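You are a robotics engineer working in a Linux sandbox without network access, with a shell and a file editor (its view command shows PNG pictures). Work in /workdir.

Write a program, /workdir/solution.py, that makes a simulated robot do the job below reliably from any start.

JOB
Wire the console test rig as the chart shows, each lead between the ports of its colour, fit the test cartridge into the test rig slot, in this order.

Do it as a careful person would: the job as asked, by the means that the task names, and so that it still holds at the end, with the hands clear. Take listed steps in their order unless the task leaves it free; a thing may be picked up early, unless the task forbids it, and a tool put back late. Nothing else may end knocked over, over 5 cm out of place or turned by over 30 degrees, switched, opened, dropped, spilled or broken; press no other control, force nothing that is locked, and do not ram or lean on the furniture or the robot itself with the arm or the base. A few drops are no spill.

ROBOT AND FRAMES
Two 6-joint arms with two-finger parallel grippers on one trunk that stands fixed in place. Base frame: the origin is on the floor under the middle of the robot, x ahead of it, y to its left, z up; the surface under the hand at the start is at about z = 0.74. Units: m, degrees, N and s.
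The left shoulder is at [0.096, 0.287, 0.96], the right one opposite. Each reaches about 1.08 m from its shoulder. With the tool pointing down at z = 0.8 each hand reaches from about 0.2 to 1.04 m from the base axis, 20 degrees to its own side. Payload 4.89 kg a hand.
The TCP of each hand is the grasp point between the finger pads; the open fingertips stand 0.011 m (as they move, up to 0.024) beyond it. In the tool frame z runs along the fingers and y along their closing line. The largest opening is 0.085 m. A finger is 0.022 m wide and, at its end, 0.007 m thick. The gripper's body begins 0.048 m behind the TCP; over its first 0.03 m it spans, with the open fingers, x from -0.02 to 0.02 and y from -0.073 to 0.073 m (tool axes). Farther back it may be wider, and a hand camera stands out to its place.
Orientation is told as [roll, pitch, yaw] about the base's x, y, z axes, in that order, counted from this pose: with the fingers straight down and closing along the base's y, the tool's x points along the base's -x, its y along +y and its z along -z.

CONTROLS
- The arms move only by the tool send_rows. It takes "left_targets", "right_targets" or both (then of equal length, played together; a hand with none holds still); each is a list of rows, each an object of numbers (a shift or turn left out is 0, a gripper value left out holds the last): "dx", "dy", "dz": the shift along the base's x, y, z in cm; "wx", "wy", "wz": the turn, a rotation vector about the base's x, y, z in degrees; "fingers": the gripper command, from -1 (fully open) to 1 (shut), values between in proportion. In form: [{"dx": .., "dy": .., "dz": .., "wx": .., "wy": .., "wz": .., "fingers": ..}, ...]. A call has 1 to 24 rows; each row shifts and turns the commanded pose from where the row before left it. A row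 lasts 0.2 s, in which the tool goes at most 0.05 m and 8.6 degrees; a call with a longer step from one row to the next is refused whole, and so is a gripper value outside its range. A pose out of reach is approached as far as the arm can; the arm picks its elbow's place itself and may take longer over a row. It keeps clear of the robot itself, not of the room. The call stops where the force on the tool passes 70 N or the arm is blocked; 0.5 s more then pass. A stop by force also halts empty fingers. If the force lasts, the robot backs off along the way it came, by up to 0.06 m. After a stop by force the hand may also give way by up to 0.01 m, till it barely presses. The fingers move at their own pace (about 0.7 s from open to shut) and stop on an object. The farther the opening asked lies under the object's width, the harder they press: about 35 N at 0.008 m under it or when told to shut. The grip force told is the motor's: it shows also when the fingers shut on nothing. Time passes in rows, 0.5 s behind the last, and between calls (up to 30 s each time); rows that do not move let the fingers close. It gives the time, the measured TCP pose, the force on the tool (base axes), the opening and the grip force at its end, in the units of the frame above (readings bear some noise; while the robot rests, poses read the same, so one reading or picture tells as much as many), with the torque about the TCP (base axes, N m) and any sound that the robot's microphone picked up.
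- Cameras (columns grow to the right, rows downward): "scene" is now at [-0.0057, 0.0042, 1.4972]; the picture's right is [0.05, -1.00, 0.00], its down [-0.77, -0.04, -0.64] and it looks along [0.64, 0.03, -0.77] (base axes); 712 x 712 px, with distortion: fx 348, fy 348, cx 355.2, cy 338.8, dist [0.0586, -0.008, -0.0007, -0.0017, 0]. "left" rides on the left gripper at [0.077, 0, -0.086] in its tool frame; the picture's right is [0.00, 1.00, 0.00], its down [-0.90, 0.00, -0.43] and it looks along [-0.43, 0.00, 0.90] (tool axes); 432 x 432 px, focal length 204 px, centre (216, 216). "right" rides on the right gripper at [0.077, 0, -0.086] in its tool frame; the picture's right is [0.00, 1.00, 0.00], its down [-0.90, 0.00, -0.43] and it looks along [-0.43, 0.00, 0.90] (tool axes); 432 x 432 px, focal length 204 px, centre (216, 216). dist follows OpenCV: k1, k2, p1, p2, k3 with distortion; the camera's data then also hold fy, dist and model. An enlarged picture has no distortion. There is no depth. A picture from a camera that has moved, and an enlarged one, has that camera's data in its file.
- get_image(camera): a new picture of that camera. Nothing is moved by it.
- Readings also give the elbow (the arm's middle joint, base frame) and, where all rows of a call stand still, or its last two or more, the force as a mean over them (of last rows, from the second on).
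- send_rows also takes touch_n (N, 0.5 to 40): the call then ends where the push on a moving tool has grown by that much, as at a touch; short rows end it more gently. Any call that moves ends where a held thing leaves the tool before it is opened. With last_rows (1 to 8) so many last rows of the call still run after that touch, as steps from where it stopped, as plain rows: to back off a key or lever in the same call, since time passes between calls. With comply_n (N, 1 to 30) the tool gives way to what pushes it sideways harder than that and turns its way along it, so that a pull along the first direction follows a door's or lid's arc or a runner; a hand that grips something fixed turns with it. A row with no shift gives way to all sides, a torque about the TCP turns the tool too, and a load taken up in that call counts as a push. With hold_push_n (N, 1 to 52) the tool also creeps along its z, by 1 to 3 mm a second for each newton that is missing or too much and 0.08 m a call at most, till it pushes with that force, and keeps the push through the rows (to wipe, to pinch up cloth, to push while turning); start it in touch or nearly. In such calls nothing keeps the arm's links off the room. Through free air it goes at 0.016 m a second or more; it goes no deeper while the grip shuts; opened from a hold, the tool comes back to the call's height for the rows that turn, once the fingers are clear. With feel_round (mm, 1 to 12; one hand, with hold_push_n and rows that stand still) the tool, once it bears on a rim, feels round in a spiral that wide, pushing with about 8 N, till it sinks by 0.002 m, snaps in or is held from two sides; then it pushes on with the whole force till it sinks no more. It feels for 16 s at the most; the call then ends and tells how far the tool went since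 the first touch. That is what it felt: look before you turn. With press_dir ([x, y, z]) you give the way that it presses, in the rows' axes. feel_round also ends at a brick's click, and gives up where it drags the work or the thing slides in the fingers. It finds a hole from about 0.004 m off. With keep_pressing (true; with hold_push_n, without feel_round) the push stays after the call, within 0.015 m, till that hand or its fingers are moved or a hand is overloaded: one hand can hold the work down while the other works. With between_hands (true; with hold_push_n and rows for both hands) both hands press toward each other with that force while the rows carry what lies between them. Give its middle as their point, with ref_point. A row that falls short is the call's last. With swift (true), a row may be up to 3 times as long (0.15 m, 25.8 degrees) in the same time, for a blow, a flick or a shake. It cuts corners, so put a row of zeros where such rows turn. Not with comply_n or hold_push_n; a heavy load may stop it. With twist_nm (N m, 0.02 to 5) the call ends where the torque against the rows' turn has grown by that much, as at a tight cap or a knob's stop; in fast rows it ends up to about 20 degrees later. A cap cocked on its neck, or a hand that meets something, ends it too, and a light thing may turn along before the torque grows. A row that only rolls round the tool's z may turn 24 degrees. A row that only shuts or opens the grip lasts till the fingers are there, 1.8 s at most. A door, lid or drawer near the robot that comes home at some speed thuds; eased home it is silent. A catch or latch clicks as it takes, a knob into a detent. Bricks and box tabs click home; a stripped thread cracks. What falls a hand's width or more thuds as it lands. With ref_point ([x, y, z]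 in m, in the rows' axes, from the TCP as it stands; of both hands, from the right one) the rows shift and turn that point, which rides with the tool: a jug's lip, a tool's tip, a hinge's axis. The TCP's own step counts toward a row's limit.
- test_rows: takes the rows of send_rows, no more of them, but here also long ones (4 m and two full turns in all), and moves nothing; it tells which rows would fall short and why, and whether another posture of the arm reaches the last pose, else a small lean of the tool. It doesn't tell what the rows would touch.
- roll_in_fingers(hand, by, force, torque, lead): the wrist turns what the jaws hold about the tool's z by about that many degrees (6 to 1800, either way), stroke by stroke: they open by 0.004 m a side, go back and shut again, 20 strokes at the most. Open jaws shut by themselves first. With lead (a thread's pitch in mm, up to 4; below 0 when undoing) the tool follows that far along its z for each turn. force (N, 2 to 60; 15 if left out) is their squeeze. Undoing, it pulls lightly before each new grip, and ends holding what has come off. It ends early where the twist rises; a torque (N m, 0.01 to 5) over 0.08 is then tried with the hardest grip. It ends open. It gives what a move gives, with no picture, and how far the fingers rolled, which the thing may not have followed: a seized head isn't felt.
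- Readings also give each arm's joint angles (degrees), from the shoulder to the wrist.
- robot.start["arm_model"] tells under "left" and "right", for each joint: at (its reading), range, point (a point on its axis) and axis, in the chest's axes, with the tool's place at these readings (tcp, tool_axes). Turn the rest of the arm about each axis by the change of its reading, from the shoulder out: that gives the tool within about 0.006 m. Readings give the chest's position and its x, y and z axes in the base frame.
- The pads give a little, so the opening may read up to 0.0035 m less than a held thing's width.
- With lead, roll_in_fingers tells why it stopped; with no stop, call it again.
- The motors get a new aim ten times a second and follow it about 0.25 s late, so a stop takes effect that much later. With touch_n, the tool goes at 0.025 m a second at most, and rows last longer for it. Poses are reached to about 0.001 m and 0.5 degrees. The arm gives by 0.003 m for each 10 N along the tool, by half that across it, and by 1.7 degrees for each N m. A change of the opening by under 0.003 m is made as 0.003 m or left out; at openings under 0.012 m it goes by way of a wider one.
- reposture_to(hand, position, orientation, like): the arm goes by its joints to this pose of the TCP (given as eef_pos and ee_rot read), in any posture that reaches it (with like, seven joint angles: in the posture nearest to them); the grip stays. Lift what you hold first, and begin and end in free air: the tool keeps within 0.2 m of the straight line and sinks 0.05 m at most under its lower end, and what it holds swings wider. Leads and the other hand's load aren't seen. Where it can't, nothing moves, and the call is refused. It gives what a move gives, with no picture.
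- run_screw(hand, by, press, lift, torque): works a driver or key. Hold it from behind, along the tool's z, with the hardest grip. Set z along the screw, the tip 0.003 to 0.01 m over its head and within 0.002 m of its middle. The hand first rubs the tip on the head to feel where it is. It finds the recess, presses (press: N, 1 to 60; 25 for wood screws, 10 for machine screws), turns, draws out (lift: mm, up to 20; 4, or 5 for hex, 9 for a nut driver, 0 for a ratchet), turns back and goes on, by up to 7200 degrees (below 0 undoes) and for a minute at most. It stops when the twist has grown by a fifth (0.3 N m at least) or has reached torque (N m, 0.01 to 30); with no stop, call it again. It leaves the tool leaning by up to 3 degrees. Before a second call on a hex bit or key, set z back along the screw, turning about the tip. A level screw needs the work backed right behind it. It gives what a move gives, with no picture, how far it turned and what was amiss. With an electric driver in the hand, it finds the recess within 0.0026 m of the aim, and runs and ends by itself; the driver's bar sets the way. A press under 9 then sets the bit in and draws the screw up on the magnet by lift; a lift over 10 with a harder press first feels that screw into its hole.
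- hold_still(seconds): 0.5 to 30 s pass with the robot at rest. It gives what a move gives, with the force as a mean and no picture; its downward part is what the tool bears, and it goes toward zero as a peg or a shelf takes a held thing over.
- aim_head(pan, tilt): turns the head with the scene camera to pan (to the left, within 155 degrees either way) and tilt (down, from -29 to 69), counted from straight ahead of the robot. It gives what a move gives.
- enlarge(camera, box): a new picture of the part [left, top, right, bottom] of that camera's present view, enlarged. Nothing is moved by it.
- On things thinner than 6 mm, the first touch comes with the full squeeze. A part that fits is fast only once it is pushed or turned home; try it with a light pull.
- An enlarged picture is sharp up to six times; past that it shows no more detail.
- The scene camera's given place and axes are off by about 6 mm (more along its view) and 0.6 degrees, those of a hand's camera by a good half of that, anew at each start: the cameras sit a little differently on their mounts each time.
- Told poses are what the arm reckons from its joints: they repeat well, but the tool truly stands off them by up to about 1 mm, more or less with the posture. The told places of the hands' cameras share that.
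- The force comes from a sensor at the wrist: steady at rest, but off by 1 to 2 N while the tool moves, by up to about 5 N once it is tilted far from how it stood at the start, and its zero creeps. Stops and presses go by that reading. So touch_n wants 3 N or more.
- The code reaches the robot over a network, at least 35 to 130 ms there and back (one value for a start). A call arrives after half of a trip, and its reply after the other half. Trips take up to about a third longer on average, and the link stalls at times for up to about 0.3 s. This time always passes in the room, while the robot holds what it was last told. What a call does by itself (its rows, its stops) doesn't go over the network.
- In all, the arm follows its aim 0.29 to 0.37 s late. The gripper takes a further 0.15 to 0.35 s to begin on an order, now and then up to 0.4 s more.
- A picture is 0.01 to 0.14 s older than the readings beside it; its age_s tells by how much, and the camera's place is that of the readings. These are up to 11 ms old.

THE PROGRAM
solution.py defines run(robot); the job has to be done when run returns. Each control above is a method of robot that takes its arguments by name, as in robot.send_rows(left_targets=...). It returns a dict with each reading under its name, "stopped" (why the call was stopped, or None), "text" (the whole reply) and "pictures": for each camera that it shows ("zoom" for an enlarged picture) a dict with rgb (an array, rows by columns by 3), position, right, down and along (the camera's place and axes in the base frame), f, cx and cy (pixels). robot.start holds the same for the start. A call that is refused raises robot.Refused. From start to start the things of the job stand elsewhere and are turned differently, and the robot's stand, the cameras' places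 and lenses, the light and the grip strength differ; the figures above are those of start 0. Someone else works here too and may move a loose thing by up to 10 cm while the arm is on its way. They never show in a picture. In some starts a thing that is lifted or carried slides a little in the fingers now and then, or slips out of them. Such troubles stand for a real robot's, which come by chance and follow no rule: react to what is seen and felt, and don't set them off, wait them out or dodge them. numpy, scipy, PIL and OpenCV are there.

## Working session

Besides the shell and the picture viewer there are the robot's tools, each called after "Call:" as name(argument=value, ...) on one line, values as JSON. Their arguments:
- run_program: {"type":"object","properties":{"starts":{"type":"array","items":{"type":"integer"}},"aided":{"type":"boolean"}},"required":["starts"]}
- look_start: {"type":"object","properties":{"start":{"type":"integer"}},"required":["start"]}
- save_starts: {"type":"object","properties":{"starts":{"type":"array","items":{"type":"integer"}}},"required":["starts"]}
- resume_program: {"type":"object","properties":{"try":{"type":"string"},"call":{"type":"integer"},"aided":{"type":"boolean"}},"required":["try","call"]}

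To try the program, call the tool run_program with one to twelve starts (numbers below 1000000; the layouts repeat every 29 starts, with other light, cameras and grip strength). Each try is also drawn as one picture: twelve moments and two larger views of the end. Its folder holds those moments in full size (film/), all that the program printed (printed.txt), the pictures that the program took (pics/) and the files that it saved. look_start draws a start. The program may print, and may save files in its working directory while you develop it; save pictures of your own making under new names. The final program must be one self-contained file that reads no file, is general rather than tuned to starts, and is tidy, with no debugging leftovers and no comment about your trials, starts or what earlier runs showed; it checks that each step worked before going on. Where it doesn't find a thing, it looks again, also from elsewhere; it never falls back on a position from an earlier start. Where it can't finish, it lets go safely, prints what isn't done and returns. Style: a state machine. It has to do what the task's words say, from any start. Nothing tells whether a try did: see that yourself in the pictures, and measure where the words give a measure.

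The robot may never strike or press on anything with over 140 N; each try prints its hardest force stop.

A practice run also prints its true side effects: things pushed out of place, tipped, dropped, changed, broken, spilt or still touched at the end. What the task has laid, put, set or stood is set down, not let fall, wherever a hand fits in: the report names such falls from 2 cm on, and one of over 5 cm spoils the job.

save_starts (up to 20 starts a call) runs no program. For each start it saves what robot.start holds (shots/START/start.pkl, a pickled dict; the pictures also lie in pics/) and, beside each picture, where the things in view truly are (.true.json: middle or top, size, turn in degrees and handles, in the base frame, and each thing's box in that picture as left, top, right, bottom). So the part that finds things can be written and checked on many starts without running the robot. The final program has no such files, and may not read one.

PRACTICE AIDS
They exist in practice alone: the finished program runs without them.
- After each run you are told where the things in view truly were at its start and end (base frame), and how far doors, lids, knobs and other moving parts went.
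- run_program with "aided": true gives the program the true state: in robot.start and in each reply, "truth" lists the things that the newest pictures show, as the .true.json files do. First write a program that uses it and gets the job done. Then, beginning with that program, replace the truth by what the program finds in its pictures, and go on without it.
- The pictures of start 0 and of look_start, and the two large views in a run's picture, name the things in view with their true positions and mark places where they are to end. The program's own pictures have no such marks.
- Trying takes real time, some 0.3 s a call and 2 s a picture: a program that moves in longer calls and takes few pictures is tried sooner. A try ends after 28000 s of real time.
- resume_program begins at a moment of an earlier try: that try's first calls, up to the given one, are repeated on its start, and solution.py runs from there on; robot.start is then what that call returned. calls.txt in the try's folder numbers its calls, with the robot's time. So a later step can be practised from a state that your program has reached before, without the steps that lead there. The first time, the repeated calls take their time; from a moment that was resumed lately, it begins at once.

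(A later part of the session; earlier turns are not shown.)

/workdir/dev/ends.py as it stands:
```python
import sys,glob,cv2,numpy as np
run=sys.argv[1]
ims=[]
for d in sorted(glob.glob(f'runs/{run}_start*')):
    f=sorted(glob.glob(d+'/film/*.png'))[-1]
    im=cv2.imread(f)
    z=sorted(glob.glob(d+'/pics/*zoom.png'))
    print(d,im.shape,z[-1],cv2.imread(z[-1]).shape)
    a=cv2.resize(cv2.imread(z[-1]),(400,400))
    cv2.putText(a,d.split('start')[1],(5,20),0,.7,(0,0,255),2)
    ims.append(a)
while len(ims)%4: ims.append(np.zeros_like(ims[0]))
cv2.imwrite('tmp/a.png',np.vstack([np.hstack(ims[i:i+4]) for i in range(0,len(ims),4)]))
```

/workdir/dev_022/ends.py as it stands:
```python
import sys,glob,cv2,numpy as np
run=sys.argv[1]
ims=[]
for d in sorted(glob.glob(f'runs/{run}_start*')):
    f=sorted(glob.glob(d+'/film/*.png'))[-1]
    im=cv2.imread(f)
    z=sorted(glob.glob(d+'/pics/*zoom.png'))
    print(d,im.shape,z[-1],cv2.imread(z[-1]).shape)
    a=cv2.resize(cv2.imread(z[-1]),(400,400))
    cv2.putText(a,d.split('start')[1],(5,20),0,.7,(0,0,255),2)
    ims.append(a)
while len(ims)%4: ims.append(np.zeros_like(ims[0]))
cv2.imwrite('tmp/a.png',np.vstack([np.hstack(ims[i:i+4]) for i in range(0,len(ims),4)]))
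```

Call:
run_program(starts=[419,413,414,415,420,422,427,430,433,410,428,431])

```text
start 419: the program ran to its end; ended at 497 s after 282 calls; force stops 0; side effects: none; picture: runs/027_start419/film.png
truly, at the start (base frame, m): patch lead middle [0.533, 0.497, 0.743]; power plug middle [0.629, 0.501, 0.746], turned -100.0 degrees; power plug middle [0.622, 0.46, 0.746], turned -100.0 degrees; patch lead middle [0.538, 0.556, 0.743]; phono plug middle [0.631, 0.577, 0.746], turned -90.0 degrees; phono plug middle [0.631, 0.535, 0.746], turned -90.0 degrees; patch lead middle [0.799, 0.466, 0.743]; phono plug middle [0.88, 0.514, 0.746], turned -69.0 degrees; phono plug middle [0.895, 0.475, 0.746], turned -69.0 degrees; patch lead middle [0.566, -0.545, 0.743]; phono plug middle [0.655, -0.509, 0.746], turned -81.0 degrees; phono plug middle [0.661, -0.551, 0.746], turned -81.0 degrees; patch lead middle [0.642, -0.539, 0.744]; monitor plug middle [0.739, -0.514, 0.746], turned -99.0 degrees; monitor plug middle [0.733, -0.556, 0.746], turned -99.0 degrees; test cartridge middle [0.688, 0.391, 0.785], turned 2.0 degrees
truly, at the end (base frame, m): patch lead middle [0.561, 0.246, 0.762]; power plug middle [0.648, 0.295, 0.784], turned -88.0 degrees; power plug middle [0.651, 0.203, 0.784], turned -88.0 degrees; patch lead middle [0.582, -0.036, 0.762]; phono plug middle [0.657, 0.053, 0.784], turned -87.0 degrees; phono plug middle [0.663, -0.119, 0.784], turned -89.0 degrees; patch lead middle [0.577, 0.054, 0.765]; phono plug middle [0.653, 0.143, 0.784], turned -87.0 degrees; phono plug middle [0.66, -0.03, 0.784], turned -89.0 degrees; patch lead middle [0.625, 0.009, 0.778]; phono plug middle [0.662, -0.075, 0.784], turned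 -88.0 degrees; phono plug middle [0.655, 0.098, 0.784], turned -89.0 degrees; patch lead middle [0.58, -0.225, 0.784]; monitor plug middle [0.672, -0.287, 0.784], turned -88.0 degrees; monitor plug middle [0.668, -0.174, 0.784], turned 93.0 degrees; test cartridge middle [0.723, 0.131, 0.847], turned -88.0 degrees
Done: the rig is wired and the cartridge is fitted.

start 413: the program ran to its end; ended at 512 s after 301 calls; force stops 0; side effects: none; picture: runs/027_start413/film.png
truly, at the start (base frame, m): patch lead middle [0.563, 0.428, 0.743]; power plug middle [0.658, 0.441, 0.746], turned -95.0 degrees; power plug middle [0.654, 0.399, 0.746], turned -95.0 degrees; patch lead middle [0.556, 0.501, 0.743]; phono plug middle [0.648, 0.522, 0.746], turned -90.0 degrees; phono plug middle [0.648, 0.48, 0.746], turned -90.0 degrees; patch lead middle [0.796, 0.46, 0.743]; phono plug middle [0.886, 0.489, 0.746], turned -85.0 degrees; phono plug middle [0.89, 0.447, 0.746], turned -85.0 degrees; patch lead middle [0.542, -0.559, 0.745]; phono plug middle [0.635, -0.538, 0.746], turned -88.0 degrees; phono plug middle [0.636, -0.571, 0.746], turned -90.0 degrees; patch lead middle [0.615, -0.58, 0.743]; monitor plug middle [0.713, -0.573, 0.746], turned -98.0 degrees; monitor plug middle [0.706, -0.614, 0.746], turned -97.0 degrees; test cartridge middle [0.711, 0.318, 0.785], turned -1.0 degrees
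truly, at the end (base frame, m): patch lead middle [0.576, 0.18, 0.762]; power plug middle [0.665, 0.224, 0.784], turned -92.0 degrees; power plug middle [0.663, 0.132, 0.783], turned -92.0 degrees; patch lead middle [0.591, -0.103, 0.77]; phono plug middle [0.656, -0.191, 0.784], turned -93.0 degrees; phono plug middle [0.66, -0.019, 0.784], turned -90.0 degrees; patch lead middle [0.581, -0.014, 0.762]; phono plug middle [0.662, 0.071, 0.784], turned -91.0 degrees; phono plug middle [0.658, -0.101, 0.784], turned -93.0 degrees; patch lead middle [0.601, -0.047, 0.765]; phono plug middle [0.657, -0.146, 0.784], turned -92.0 degrees; phono plug middle [0.661, 0.027, 0.784], turned -92.0 degrees; patch lead middle [0.567, -0.299, 0.763]; monitor plug middle [0.657, -0.245, 0.784], turned -91.0 degrees; monitor plug middle [0.655, -0.358, 0.784], turned -91.0 degrees; test cartridge middle [0.73, 0.055, 0.847], turned -91.0 degrees
Done: the rig is wired and the cartridge is fitted.

start 414: the program ran to its end; ended at 475 s after 282 calls; force stops 0; side effects: none; picture: runs/027_start414/film.png
truly, at the start (base frame, m): patch lead middle [0.562, 0.526, 0.743]; power plug middle [0.653, 0.556, 0.746], turned -85.0 degrees; power plug middle [0.657, 0.514, 0.746], turned -85.0 degrees; patch lead middle [0.459, 0.616, 0.742]; phono plug middle [0.554, 0.621, 0.746], turned -100.0 degrees; phono plug middle [0.547, 0.579, 0.746], turned -100.0 degrees; patch lead middle [0.779, 0.518, 0.743]; phono plug middle [0.859, 0.568, 0.746], turned -71.0 degrees; phono plug middle [0.874, 0.529, 0.746], turned -70.0 degrees; patch lead middle [0.686, -0.512, 0.743]; phono plug middle [0.779, -0.49, 0.746], turned -89.0 degrees; phono plug middle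 [0.779, -0.532, 0.746], turned -89.0 degrees; patch lead middle [0.615, -0.485, 0.745]; monitor plug middle [0.712, -0.471, 0.746], turned -94.0 degrees; monitor plug middle [0.709, -0.513, 0.746], turned -96.0 degrees; test cartridge middle [0.717, 0.424, 0.785], turned -8.0 degrees
truly, at the end (base frame, m): patch lead middle [0.567, 0.303, 0.763]; power plug middle [0.661, 0.336, 0.784], turned -98.0 degrees; power plug middle [0.648, 0.245, 0.784], turned -98.0 degrees; patch lead middle [0.536, 0.022, 0.763]; phono plug middle [0.626, 0.096, 0.784], turned -97.0 degrees; phono plug middle [0.602, -0.074, 0.784], turned -99.0 degrees; patch lead middle [0.547, 0.106, 0.77]; phono plug middle [0.639, 0.185, 0.784], turned -97.0 degrees; phono plug middle [0.614, 0.014, 0.784], turned -98.0 degrees; patch lead middle [0.545, 0.074, 0.772]; phono plug middle [0.608, -0.03, 0.784], turned -100.0 degrees; phono plug middle [0.632, 0.141, 0.784], turned 82.0 degrees; patch lead middle [0.5, -0.173, 0.762]; monitor plug middle [0.596, -0.129, 0.784], turned -98.0 degrees; monitor plug middle [0.58, -0.24, 0.784], turned -98.0 degrees; test cartridge middle [0.705, 0.161, 0.847], turned -98.0 degrees
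Done: the rig is wired and the cartridge is fitted.

start 415: the program ran to its end; ended at 584 s after 325 calls; force stops 0; side effects: none; picture: runs/027_start415/film.png
truly, at the start (base frame, m): patch lead middle [0.518, 0.452, 0.745]; power plug middle [0.608, 0.483, 0.746], turned -86.0 degrees; power plug middle [0.611, 0.441, 0.746], turned -86.0 degrees; patch lead middle [0.444, 0.469, 0.743]; phono plug middle [0.539, 0.475, 0.746], turned -99.0 degrees; phono plug middle [0.533, 0.434, 0.746], turned -99.0 degrees; patch lead middle [0.791, 0.382, 0.743]; phono plug middle [0.873, 0.411, 0.746], turned -69.0 degrees; phono plug middle [0.888, 0.372, 0.746], turned -69.0 degrees; patch lead middle [0.527, -0.549, 0.743]; phono plug middle [0.622, -0.538, 0.746], turned -96.0 degrees; phono plug middle [0.617, -0.58, 0.746], turned -97.0 degrees; patch lead middle [0.587, -0.578, 0.744]; monitor plug middle [0.685, -0.586, 0.746], turned -108.0 degrees; monitor plug middle [0.672, -0.626, 0.746], turned -107.0 degrees; test cartridge middle [0.663, 0.334, 0.785], turned -6.0 degrees
truly, at the end (base frame, m): patch lead middle [0.519, 0.206, 0.763]; power plug middle [0.611, 0.244, 0.783], turned -96.0 degrees; power plug middle [0.601, 0.153, 0.784], turned -97.0 degrees; patch lead middle [0.498, -0.073, 0.762]; phono plug middle [0.585, 0.003, 0.784], turned -95.0 degrees; phono plug middle [0.567, -0.168, 0.784], turned -98.0 degrees; patch lead middle [0.519, 0.013, 0.779]; phono plug middle [0.576, -0.078, 0.784], turned -98.0 degrees; phono plug middle [0.594, 0.093, 0.784], turned -95.0 degrees; patch lead middle [0.508, -0.029, 0.787]; phono plug middle [0.571, -0.124, 0.784], turned -96.0 degrees; phono plug middle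 [0.589, 0.048, 0.783], turned 86.0 degrees; patch lead middle [0.519, -0.26, 0.762]; monitor plug middle [0.551, -0.335, 0.784], turned -96.0 degrees; monitor plug middle [0.563, -0.222, 0.784], turned -97.0 degrees; test cartridge middle [0.661, 0.071, 0.847], turned -97.0 degrees
Done: the rig is wired and the cartridge is fitted.

start 420: the program ran to its end; ended at 506 s after 287 calls; force stops 0; side effects: none; picture: runs/027_start420/film.png
truly, at the start (base frame, m): patch lead middle [0.52, 0.381, 0.743]; power plug middle [0.598, 0.435, 0.746], turned -68.0 degrees; power plug middle [0.614, 0.396, 0.746], turned -68.0 degrees; patch lead middle [0.494, 0.511, 0.743]; phono plug middle [0.588, 0.526, 0.746], turned -94.0 degrees; phono plug middle [0.585, 0.484, 0.746], turned -94.0 degrees; patch lead middle [0.756, 0.505, 0.743]; phono plug middle [0.85, 0.491, 0.746], turned -111.0 degrees; phono plug middle [0.836, 0.452, 0.746], turned -111.0 degrees; patch lead middle [0.542, -0.585, 0.743]; phono plug middle [0.628, -0.542, 0.746], turned -76.0 degrees; phono plug middle [0.638, -0.583, 0.746], turned -76.0 degrees; patch lead middle [0.64, -0.541, 0.743]; monitor plug middle [0.727, -0.586, 0.746], turned -105.0 degrees; test cartridge middle [0.619, 0.318, 0.785], turned 2.0 degrees; test rig slot middle [0.651, 0.056, 0.823], turned -88.0 degrees
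truly, at the end (base frame, m): patch lead middle [0.53, 0.195, 0.767]; power plug middle [0.581, 0.129, 0.783], turned -88.0 degrees; power plug middle [0.579, 0.221, 0.784], turned -88.0 degrees; patch lead middle [0.521, -0.108, 0.773]; phono plug middle [0.589, -0.193, 0.784], turned -91.0 degrees; phono plug middle [0.585, -0.021, 0.784], turned -87.0 degrees; patch lead middle [0.505, -0.02, 0.767]; phono plug middle [0.582, 0.069, 0.784], turned -88.0 degrees; phono plug middle [0.587, -0.103, 0.784], turned -90.0 degrees; patch lead middle [0.507, -0.064, 0.762]; phono plug middle [0.583, 0.024, 0.783], turned -87.0 degrees; phono plug middle [0.588, -0.148, 0.784], turned -90.0 degrees; patch lead middle [0.504, -0.312, 0.779]; monitor plug middle [0.596, -0.36, 0.784], turned 91.0 degrees; monitor plug middle [0.593, -0.247, 0.784], turned -88.0 degrees; test cartridge middle [0.651, 0.056, 0.847], turned -88.0 degrees
Done: the rig is wired and the cartridge is fitted.

start 422: the program ran to its end; ended at 507 s after 286 calls; force stops 0; side effects: none; picture: runs/027_start422/film.png
truly, at the start (base frame, m): patch lead middle [0.63, 0.471, 0.743]; power plug middle [0.721, 0.5, 0.746], turned -85.0 degrees; power plug middle [0.725, 0.458, 0.746], turned -85.0 degrees; patch lead middle [0.606, 0.551, 0.743]; phono plug middle [0.698, 0.572, 0.746], turned -90.0 degrees; phono plug middle [0.698, 0.53, 0.746], turned -90.0 degrees; patch lead middle [0.912, 0.33, 0.743]; phono plug middle [0.986, 0.39, 0.746], turned -64.0 degrees; phono plug middle [1.004, 0.352, 0.746], turned -64.0 degrees; patch lead middle [0.612, -0.544, 0.743]; phono plug middle [0.707, -0.534, 0.746], turned -96.0 degrees; phono plug middle [0.702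, -0.576, 0.746], turned -96.0 degrees; patch lead middle [0.689, -0.592, 0.744]; monitor plug middle [0.778, -0.562, 0.746], turned -76.0 degrees; monitor plug middle [0.788, -0.603, 0.746], turned -76.0 degrees; test cartridge middle [0.746, 0.391, 0.785], turned -1.0 degrees
truly, at the end (base frame, m): patch lead middle [0.611, 0.257, 0.777]; power plug middle [0.701, 0.205, 0.783], turned -90.0 degrees; power plug middle [0.702, 0.297, 0.783], turned 116.0 degrees; patch lead middle [0.619, -0.031, 0.765]; phono plug middle [0.699, 0.054, 0.784], turned -90.0 degrees; phono plug middle [0.697, -0.118, 0.784], turned -91.0 degrees; patch lead middle [0.627, 0.059, 0.794]; phono plug middle [0.698, -0.028, 0.784], turned -91.0 degrees; phono plug middle [0.7, 0.144, 0.784], turned -94.0 degrees; patch lead middle [0.618, 0.018, 0.782]; phono plug middle [0.697, -0.073, 0.784], turned -92.0 degrees; phono plug middle [0.699, 0.099, 0.784], turned 90.0 degrees; patch lead middle [0.608, -0.224, 0.781]; monitor plug middle [0.698, -0.285, 0.784], turned -91.0 degrees; monitor plug middle [0.699, -0.172, 0.784], turned 90.0 degrees; test cartridge middle [0.768, 0.129, 0.847], turned -90.0 degrees
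Done: the rig is wired and the cartridge is fitted.

start 427: the program ran to its end; ended at 468 s after 281 calls; force stops 0; side effects: none; picture: runs/027_start427/film.png
truly, at the start (base frame, m): patch lead middle [0.443, 0.415, 0.743]; power plug middle [0.533, 0.448, 0.746], turned -83.0 degrees; power plug middle [0.538, 0.406, 0.746], turned -83.0 degrees; patch lead middle [0.332, 0.491, 0.74]; phono plug middle [0.424, 0.515, 0.746], turned -88.0 degrees; phono plug middle [0.426, 0.473, 0.746], turned -88.0 degrees; patch lead middle [0.588, 0.451, 0.743]; phono plug middle [0.667, 0.485, 0.746], turned -80.0 degrees; phono plug middle [0.674, 0.443, 0.746], turned -80.0 degrees; patch lead middle [0.42, -0.533, 0.743]; phono plug middle [0.515, -0.528, 0.746], turned -100.0 degrees; phono plug middle [0.508, -0.569, 0.746], turned -100.0 degrees; patch lead middle [0.535, -0.521, 0.743]; monitor plug middle [0.633, -0.52, 0.746], turned -101.0 degrees; monitor plug middle [0.624, -0.561, 0.746], turned -101.0 degrees; test cartridge middle [0.583, 0.334, 0.785], turned 1.0 degrees
truly, at the end (base frame, m): patch lead middle [0.495, 0.214, 0.766]; power plug middle [0.545, 0.146, 0.783], turned -89.0 degrees; power plug middle [0.543, 0.238, 0.784], turned -88.0 degrees; patch lead middle [0.472, -0.093, 0.763]; phono plug middle [0.548, -0.005, 0.784], turned -88.0 degrees; phono plug middle [0.553, -0.177, 0.784], turned -89.0 degrees; patch lead middle [0.472, -0.003, 0.767]; phono plug middle [0.546, 0.085, 0.784], turned -87.0 degrees; phono plug middle [0.55, -0.087, 0.784], turned -89.0 degrees; patch lead middle [0.469, -0.047, 0.764]; phono plug middle [0.547, 0.04, 0.783], turned -87.0 degrees; phono plug middle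 [0.551, -0.132, 0.784], turned -90.0 degrees; patch lead middle [0.469, -0.29, 0.763]; monitor plug middle [0.556, -0.231, 0.784], turned -88.0 degrees; monitor plug middle [0.559, -0.344, 0.784], turned -89.0 degrees; test cartridge middle [0.615, 0.072, 0.847], turned -89.0 degrees
Done: the rig is wired and the cartridge is fitted.

start 430: the program ran to its end; ended at 478 s after 282 calls; force stops 0; side effects: none; picture: runs/027_start430/film.png
truly, at the start (base frame, m): patch lead middle [0.514, 0.382, 0.743]; power plug middle [0.607, 0.401, 0.746], turned -91.0 degrees; power plug middle [0.607, 0.359, 0.746], turned -91.0 degrees; patch lead middle [0.506, 0.451, 0.743]; phono plug middle [0.598, 0.472, 0.746], turned -90.0 degrees; phono plug middle [0.598, 0.43, 0.746], turned -90.0 degrees; patch lead middle [0.775, 0.351, 0.743]; phono plug middle [0.868, 0.363, 0.746], turned -92.0 degrees; phono plug middle [0.866, 0.321, 0.746], turned -92.0 degrees; patch lead middle [0.506, -0.58, 0.748]; phono plug middle [0.597, -0.576, 0.746], turned -95.0 degrees; phono plug middle [0.594, -0.618, 0.746], turned -95.0 degrees; patch lead middle [0.434, -0.587, 0.743]; monitor plug middle [0.529, -0.565, 0.746], turned -89.0 degrees; monitor plug middle [0.53, -0.607, 0.746], turned -89.0 degrees; test cartridge middle [0.663, 0.296, 0.785], turned -2.0 degrees
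truly, at the end (base frame, m): patch lead middle [0.526, 0.159, 0.762]; power plug middle [0.616, 0.202, 0.784], turned -92.0 degrees; power plug middle [0.613, 0.11, 0.783], turned -92.0 degrees; patch lead middle [0.54, -0.123, 0.77]; phono plug middle [0.602, -0.212, 0.784], turned -94.0 degrees; phono plug middle [0.608, -0.04, 0.784], turned -91.0 degrees; patch lead middle [0.529, -0.032, 0.762]; phono plug middle [0.611, 0.05, 0.784], turned -91.0 degrees; phono plug middle [0.605, -0.122, 0.784], turned -93.0 degrees; patch lead middle [0.574, -0.067, 0.767]; phono plug middle [0.603, -0.167, 0.784], turned -92.0 degrees; phono plug middle [0.609, 0.006, 0.784], turned -93.0 degrees; patch lead middle [0.511, -0.32, 0.763]; monitor plug middle [0.602, -0.267, 0.784], turned -92.0 degrees; monitor plug middle [0.598, -0.379, 0.784], turned -92.0 degrees; test cartridge middle [0.679, 0.033, 0.847], turned -92.0 degrees
Done: the rig is wired and the cartridge is fitted.

start 433: the program ran to its end; ended at 553 s after 312 calls; force stops 0; side effects: none; picture: runs/027_start433/film.png
truly, at the start (base frame, m): patch lead middle [0.401, 0.317, 0.742]; power plug middle [0.466, 0.387, 0.746], turned -56.0 degrees; power plug middle [0.489, 0.352, 0.746], turned -56.0 degrees; patch lead middle [0.506, 0.451, 0.743]; phono plug middle [0.598, 0.472, 0.746], turned -90.0 degrees; phono plug middle [0.598, 0.43, 0.746], turned -90.0 degrees; patch lead middle [0.733, 0.333, 0.743]; phono plug middle [0.8, 0.31, 0.746], turned -89.0 degrees; phono plug middle [0.801, 0.268, 0.746], turned -89.0 degrees; patch lead middle [0.534, -0.645, 0.743]; phono plug middle [0.624, -0.612, 0.746], turned -83.0 degrees; phono plug middle [0.629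, -0.654, 0.746], turned -83.0 degrees; patch lead middle [0.603, -0.648, 0.744]; monitor plug middle [0.693, -0.605, 0.746], turned -82.0 degrees; monitor plug middle [0.699, -0.646, 0.746], turned -82.0 degrees; test cartridge middle [0.644, 0.293, 0.785], turned -4.0 degrees
truly, at the end (base frame, m): patch lead middle [0.503, 0.162, 0.762]; power plug middle [0.594, 0.201, 0.784], turned -94.0 degrees; power plug middle [0.588, 0.11, 0.783], turned -95.0 degrees; patch lead middle [0.492, -0.121, 0.762]; phono plug middle [0.577, -0.04, 0.784], turned -93.0 degrees; phono plug middle [0.564, -0.212, 0.784], turned -95.0 degrees; patch lead middle [0.501, -0.021, 0.773]; phono plug middle [0.583, 0.049, 0.783], turned -92.0 degrees; phono plug middle [0.571, -0.122, 0.784], turned -95.0 degrees; patch lead middle [0.493, -0.072, 0.772]; phono plug middle [0.567, -0.167, 0.784], turned -95.0 degrees; phono plug middle [0.58, 0.005, 0.784], turned 87.0 degrees; patch lead middle [0.471, -0.31, 0.775]; monitor plug middle [0.555, -0.379, 0.784], turned -94.0 degrees; monitor plug middle [0.563, -0.267, 0.784], turned 86.0 degrees; test cartridge middle [0.651, 0.03, 0.847], turned -94.0 degrees
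Done: the rig is wired and the cartridge is fitted.

start 410: the program ran to its end; ended at 521 s after 285 calls; force stops 0; side effects: none; picture: runs/027_start410/film.png
truly, at the start (base frame, m): patch lead middle [0.668, 0.413, 0.743]; power plug middle [0.761, 0.421, 0.746], turned -99.0 degrees; power plug middle [0.761, 0.394, 0.746], turned -90.0 degrees; patch lead middle [0.663, 0.501, 0.743]; phono plug middle [0.755, 0.523, 0.746], turned -90.0 degrees; phono plug middle [0.756, 0.481, 0.746], turned -90.0 degrees; patch lead middle [0.77, 0.467, 0.743]; phono plug middle [0.863, 0.489, 0.746], turned -89.0 degrees; phono plug middle [0.863, 0.447, 0.746], turned -89.0 degrees; patch lead middle [0.597, -0.584, 0.743]; phono plug middle [0.674, -0.528, 0.746], turned -67.0 degrees; phono plug middle [0.691, -0.567, 0.746], turned -67.0 degrees; patch lead middle [0.725, -0.596, 0.743]; monitor plug middle [0.826, -0.592, 0.746], turned -114.0 degrees; monitor plug middle [0.809, -0.63, 0.746], turned -114.0 degrees; test cartridge middle [0.778, 0.315, 0.785], turned 2.0 degrees
truly, at the end (base frame, m): patch lead middle [0.652, 0.175, 0.77]; power plug middle [0.742, 0.126, 0.783], turned -88.0 degrees; power plug middle [0.739, 0.218, 0.784], turned 92.0 degrees; patch lead middle [0.684, -0.116, 0.77]; phono plug middle [0.748, -0.024, 0.784], turned -87.0 degrees; phono plug middle [0.755, -0.196, 0.784], turned -88.0 degrees; patch lead middle [0.669, -0.024, 0.765]; phono plug middle [0.744, 0.066, 0.784], turned -87.0 degrees; phono plug middle [0.751, -0.106, 0.784], turned -89.0 degrees; patch lead middle [0.715, -0.067, 0.777]; phono plug middle [0.753, -0.152, 0.784], turned -88.0 degrees; phono plug middle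 [0.746, 0.021, 0.784], turned -89.0 degrees; patch lead middle [0.673, -0.3, 0.771]; monitor plug middle [0.764, -0.363, 0.784], turned -88.0 degrees; monitor plug middle [0.759, -0.251, 0.784], turned 93.0 degrees; test cartridge middle [0.814, 0.054, 0.847], turned -88.0 degrees
Done: the rig is wired and the cartridge is fitted.

start 428: the program ran to its end; ended at 494 s after 282 calls; force stops 0; side effects: none; picture: runs/027_start428/film.png
truly, at the start (base frame, m): patch lead middle [0.43, 0.463, 0.739]; power plug middle [0.522, 0.487, 0.746], turned -88.0 degrees; power plug middle [0.524, 0.446, 0.746], turned -88.0 degrees; patch lead middle [0.556, 0.551, 0.743]; phono plug middle [0.648, 0.572, 0.746], turned -90.0 degrees; phono plug middle [0.648, 0.53, 0.746], turned -90.0 degrees; patch lead middle [0.877, 0.43, 0.743]; phono plug middle [0.967, 0.46, 0.746], turned -84.0 degrees; phono plug middle [0.971, 0.419, 0.746], turned -84.0 degrees; patch lead middle [0.541, -0.513, 0.743]; phono plug middle [0.635, -0.496, 0.746], turned -92.0 degrees; phono plug middle [0.633, -0.538, 0.746], turned -92.0 degrees; patch lead middle [0.557, -0.593, 0.743]; monitor plug middle [0.652, -0.569, 0.746], turned -88.0 degrees; monitor plug middle [0.653, -0.611, 0.746], turned -88.0 degrees; test cartridge middle [0.678, 0.401, 0.785], turned 1.0 degrees
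truly, at the end (base frame, m): patch lead middle [0.548, 0.259, 0.763]; power plug middle [0.636, 0.306, 0.784], turned -89.0 degrees; power plug middle [0.637, 0.214, 0.783], turned -89.0 degrees; patch lead middle [0.561, -0.023, 0.763]; phono plug middle [0.638, 0.064, 0.784], turned -88.0 degrees; phono plug middle [0.64, -0.109, 0.784], turned -90.0 degrees; patch lead middle [0.558, 0.06, 0.772]; phono plug middle [0.637, 0.154, 0.784], turned -88.0 degrees; phono plug middle [0.639, -0.019, 0.784], turned -89.0 degrees; patch lead middle [0.561, 0.03, 0.774]; phono plug middle [0.639, -0.064, 0.784], turned -91.0 degrees; phono plug middle [0.638, 0.109, 0.783], turned 128.0 degrees; patch lead middle [0.603, -0.206, 0.762]; monitor plug middle [0.644, -0.276, 0.784], turned -90.0 degrees; monitor plug middle [0.643, -0.163, 0.784], turned -90.0 degrees; test cartridge middle [0.706, 0.14, 0.847], turned -90.0 degrees
Done: the rig is wired and the cartridge is fitted.

start 431: the program ran to its end; ended at 494 s after 285 calls; force stops 0; side effects: none; picture: runs/027_start431/film.png
truly, at the start (base frame, m): patch lead middle [0.472, 0.437, 0.743]; power plug middle [0.556, 0.482, 0.746], turned -75.0 degrees; power plug middle [0.567, 0.442, 0.746], turned -75.0 degrees; patch lead middle [0.553, 0.561, 0.743]; phono plug middle [0.647, 0.575, 0.746], turned -94.0 degrees; phono plug middle [0.644, 0.533, 0.746], turned -94.0 degrees; patch lead middle [0.854, 0.432, 0.743]; phono plug middle [0.944, 0.404, 0.746], turned -120.0 degrees; phono plug middle [0.923, 0.367, 0.746], turned -120.0 degrees; patch lead middle [0.492, -0.494, 0.743]; phono plug middle [0.588, -0.485, 0.746], turned -97.0 degrees; phono plug middle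 [0.582, -0.526, 0.746], turned -97.0 degrees; patch lead middle [0.63, -0.552, 0.743]; monitor plug middle [0.723, -0.519, 0.746], turned -87.0 degrees; monitor plug middle [0.726, -0.561, 0.746], turned -87.0 degrees; test cartridge middle [0.7, 0.372, 0.785], turned -4.0 degrees
truly, at the end (base frame, m): patch lead middle [0.56, 0.24, 0.762]; power plug middle [0.651, 0.28, 0.784], turned -94.0 degrees; power plug middle [0.646, 0.188, 0.783], turned -94.0 degrees; patch lead middle [0.553, -0.043, 0.762]; phono plug middle [0.636, 0.038, 0.783], turned -92.0 degrees; phono plug middle [0.626, -0.134, 0.784], turned -94.0 degrees; patch lead middle [0.557, 0.046, 0.766]; phono plug middle [0.642, 0.128, 0.784], turned -93.0 degrees; phono plug middle [0.631, -0.044, 0.784], turned -94.0 degrees; patch lead middle [0.595, 0.0, 0.775]; phono plug middle [0.628, -0.089, 0.783], turned -94.0 degrees; phono plug middle [0.639, 0.084, 0.783], turned -96.0 degrees; patch lead middle [0.532, -0.232, 0.776]; monitor plug middle [0.618, -0.301, 0.784], turned -94.0 degrees; monitor plug middle [0.625, -0.188, 0.784], turned 87.0 degrees; test cartridge middle [0.71, 0.109, 0.847], turned -93.0 degrees
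Done: the rig is wired and the cartridge is fitted.
```

View /workdir/runs/027_start419/film.png

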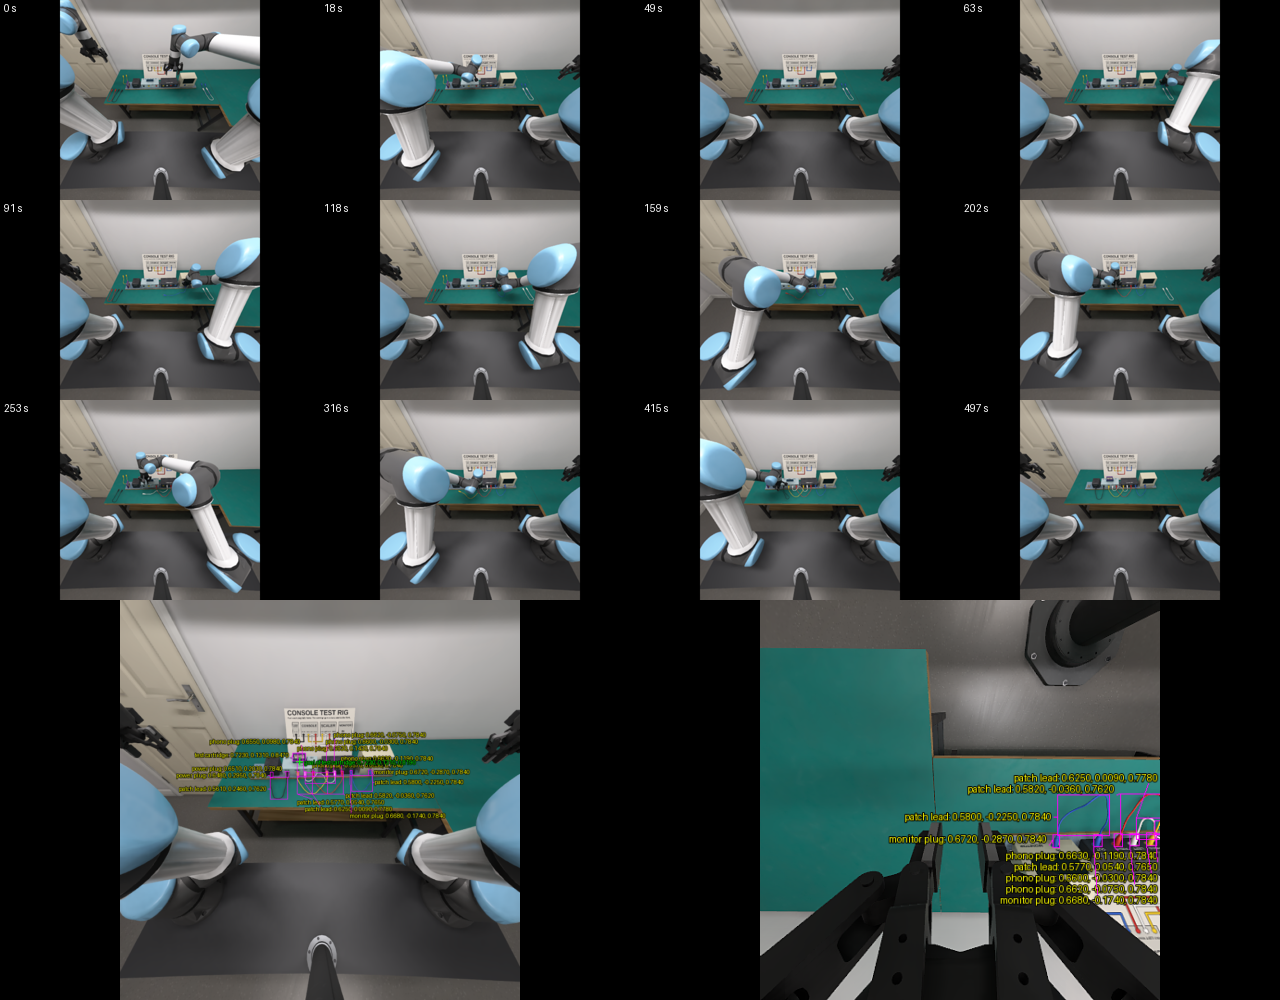

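```bash
cd /workdir && cp solution.py solution_027.py && cp -r dev dev_027 && python3 dev/ends.py 027
```

```text
runs/027_start410 (400, 640, 3) runs/027_start410/pics/327_zoom.png (432, 432, 3)
runs/027_start413 (400, 640, 3) runs/027_start413/pics/342_zoom.png (432, 432, 3)
runs/027_start414 (400, 640, 3) runs/027_start414/pics/321_zoom.png (432, 432, 3)
runs/027_start415 (400, 640, 3) runs/027_start415/pics/368_zoom.png (432, 432, 3)
runs/027_start419 (400, 640, 3) runs/027_start419/pics/323_zoom.png (432, 432, 3)
runs/027_start420 (400, 640, 3) runs/027_start420/pics/328_zoom.png (432, 432, 3)
runs/027_start422 (400, 640, 3) runs/027_start422/pics/328_zoom.png (432, 432, 3)
runs/027_start427 (400, 640, 3) runs/027_start427/pics/321_zoom.png (432, 432, 3)
runs/027_start428 (400, 640, 3) runs/027_start428/pics/323_zoom.png (432, 432, 3)
runs/027_start430 (400, 640, 3) runs/027_start430/pics/322_zoom.png (432, 432, 3)
runs/027_start431 (400, 640, 3) runs/027_start431/pics/326_zoom.png (432, 432, 3)
runs/027_start433 (400, 640, 3) runs/027_start433/pics/355_zoom.png (432, 432, 3)
```

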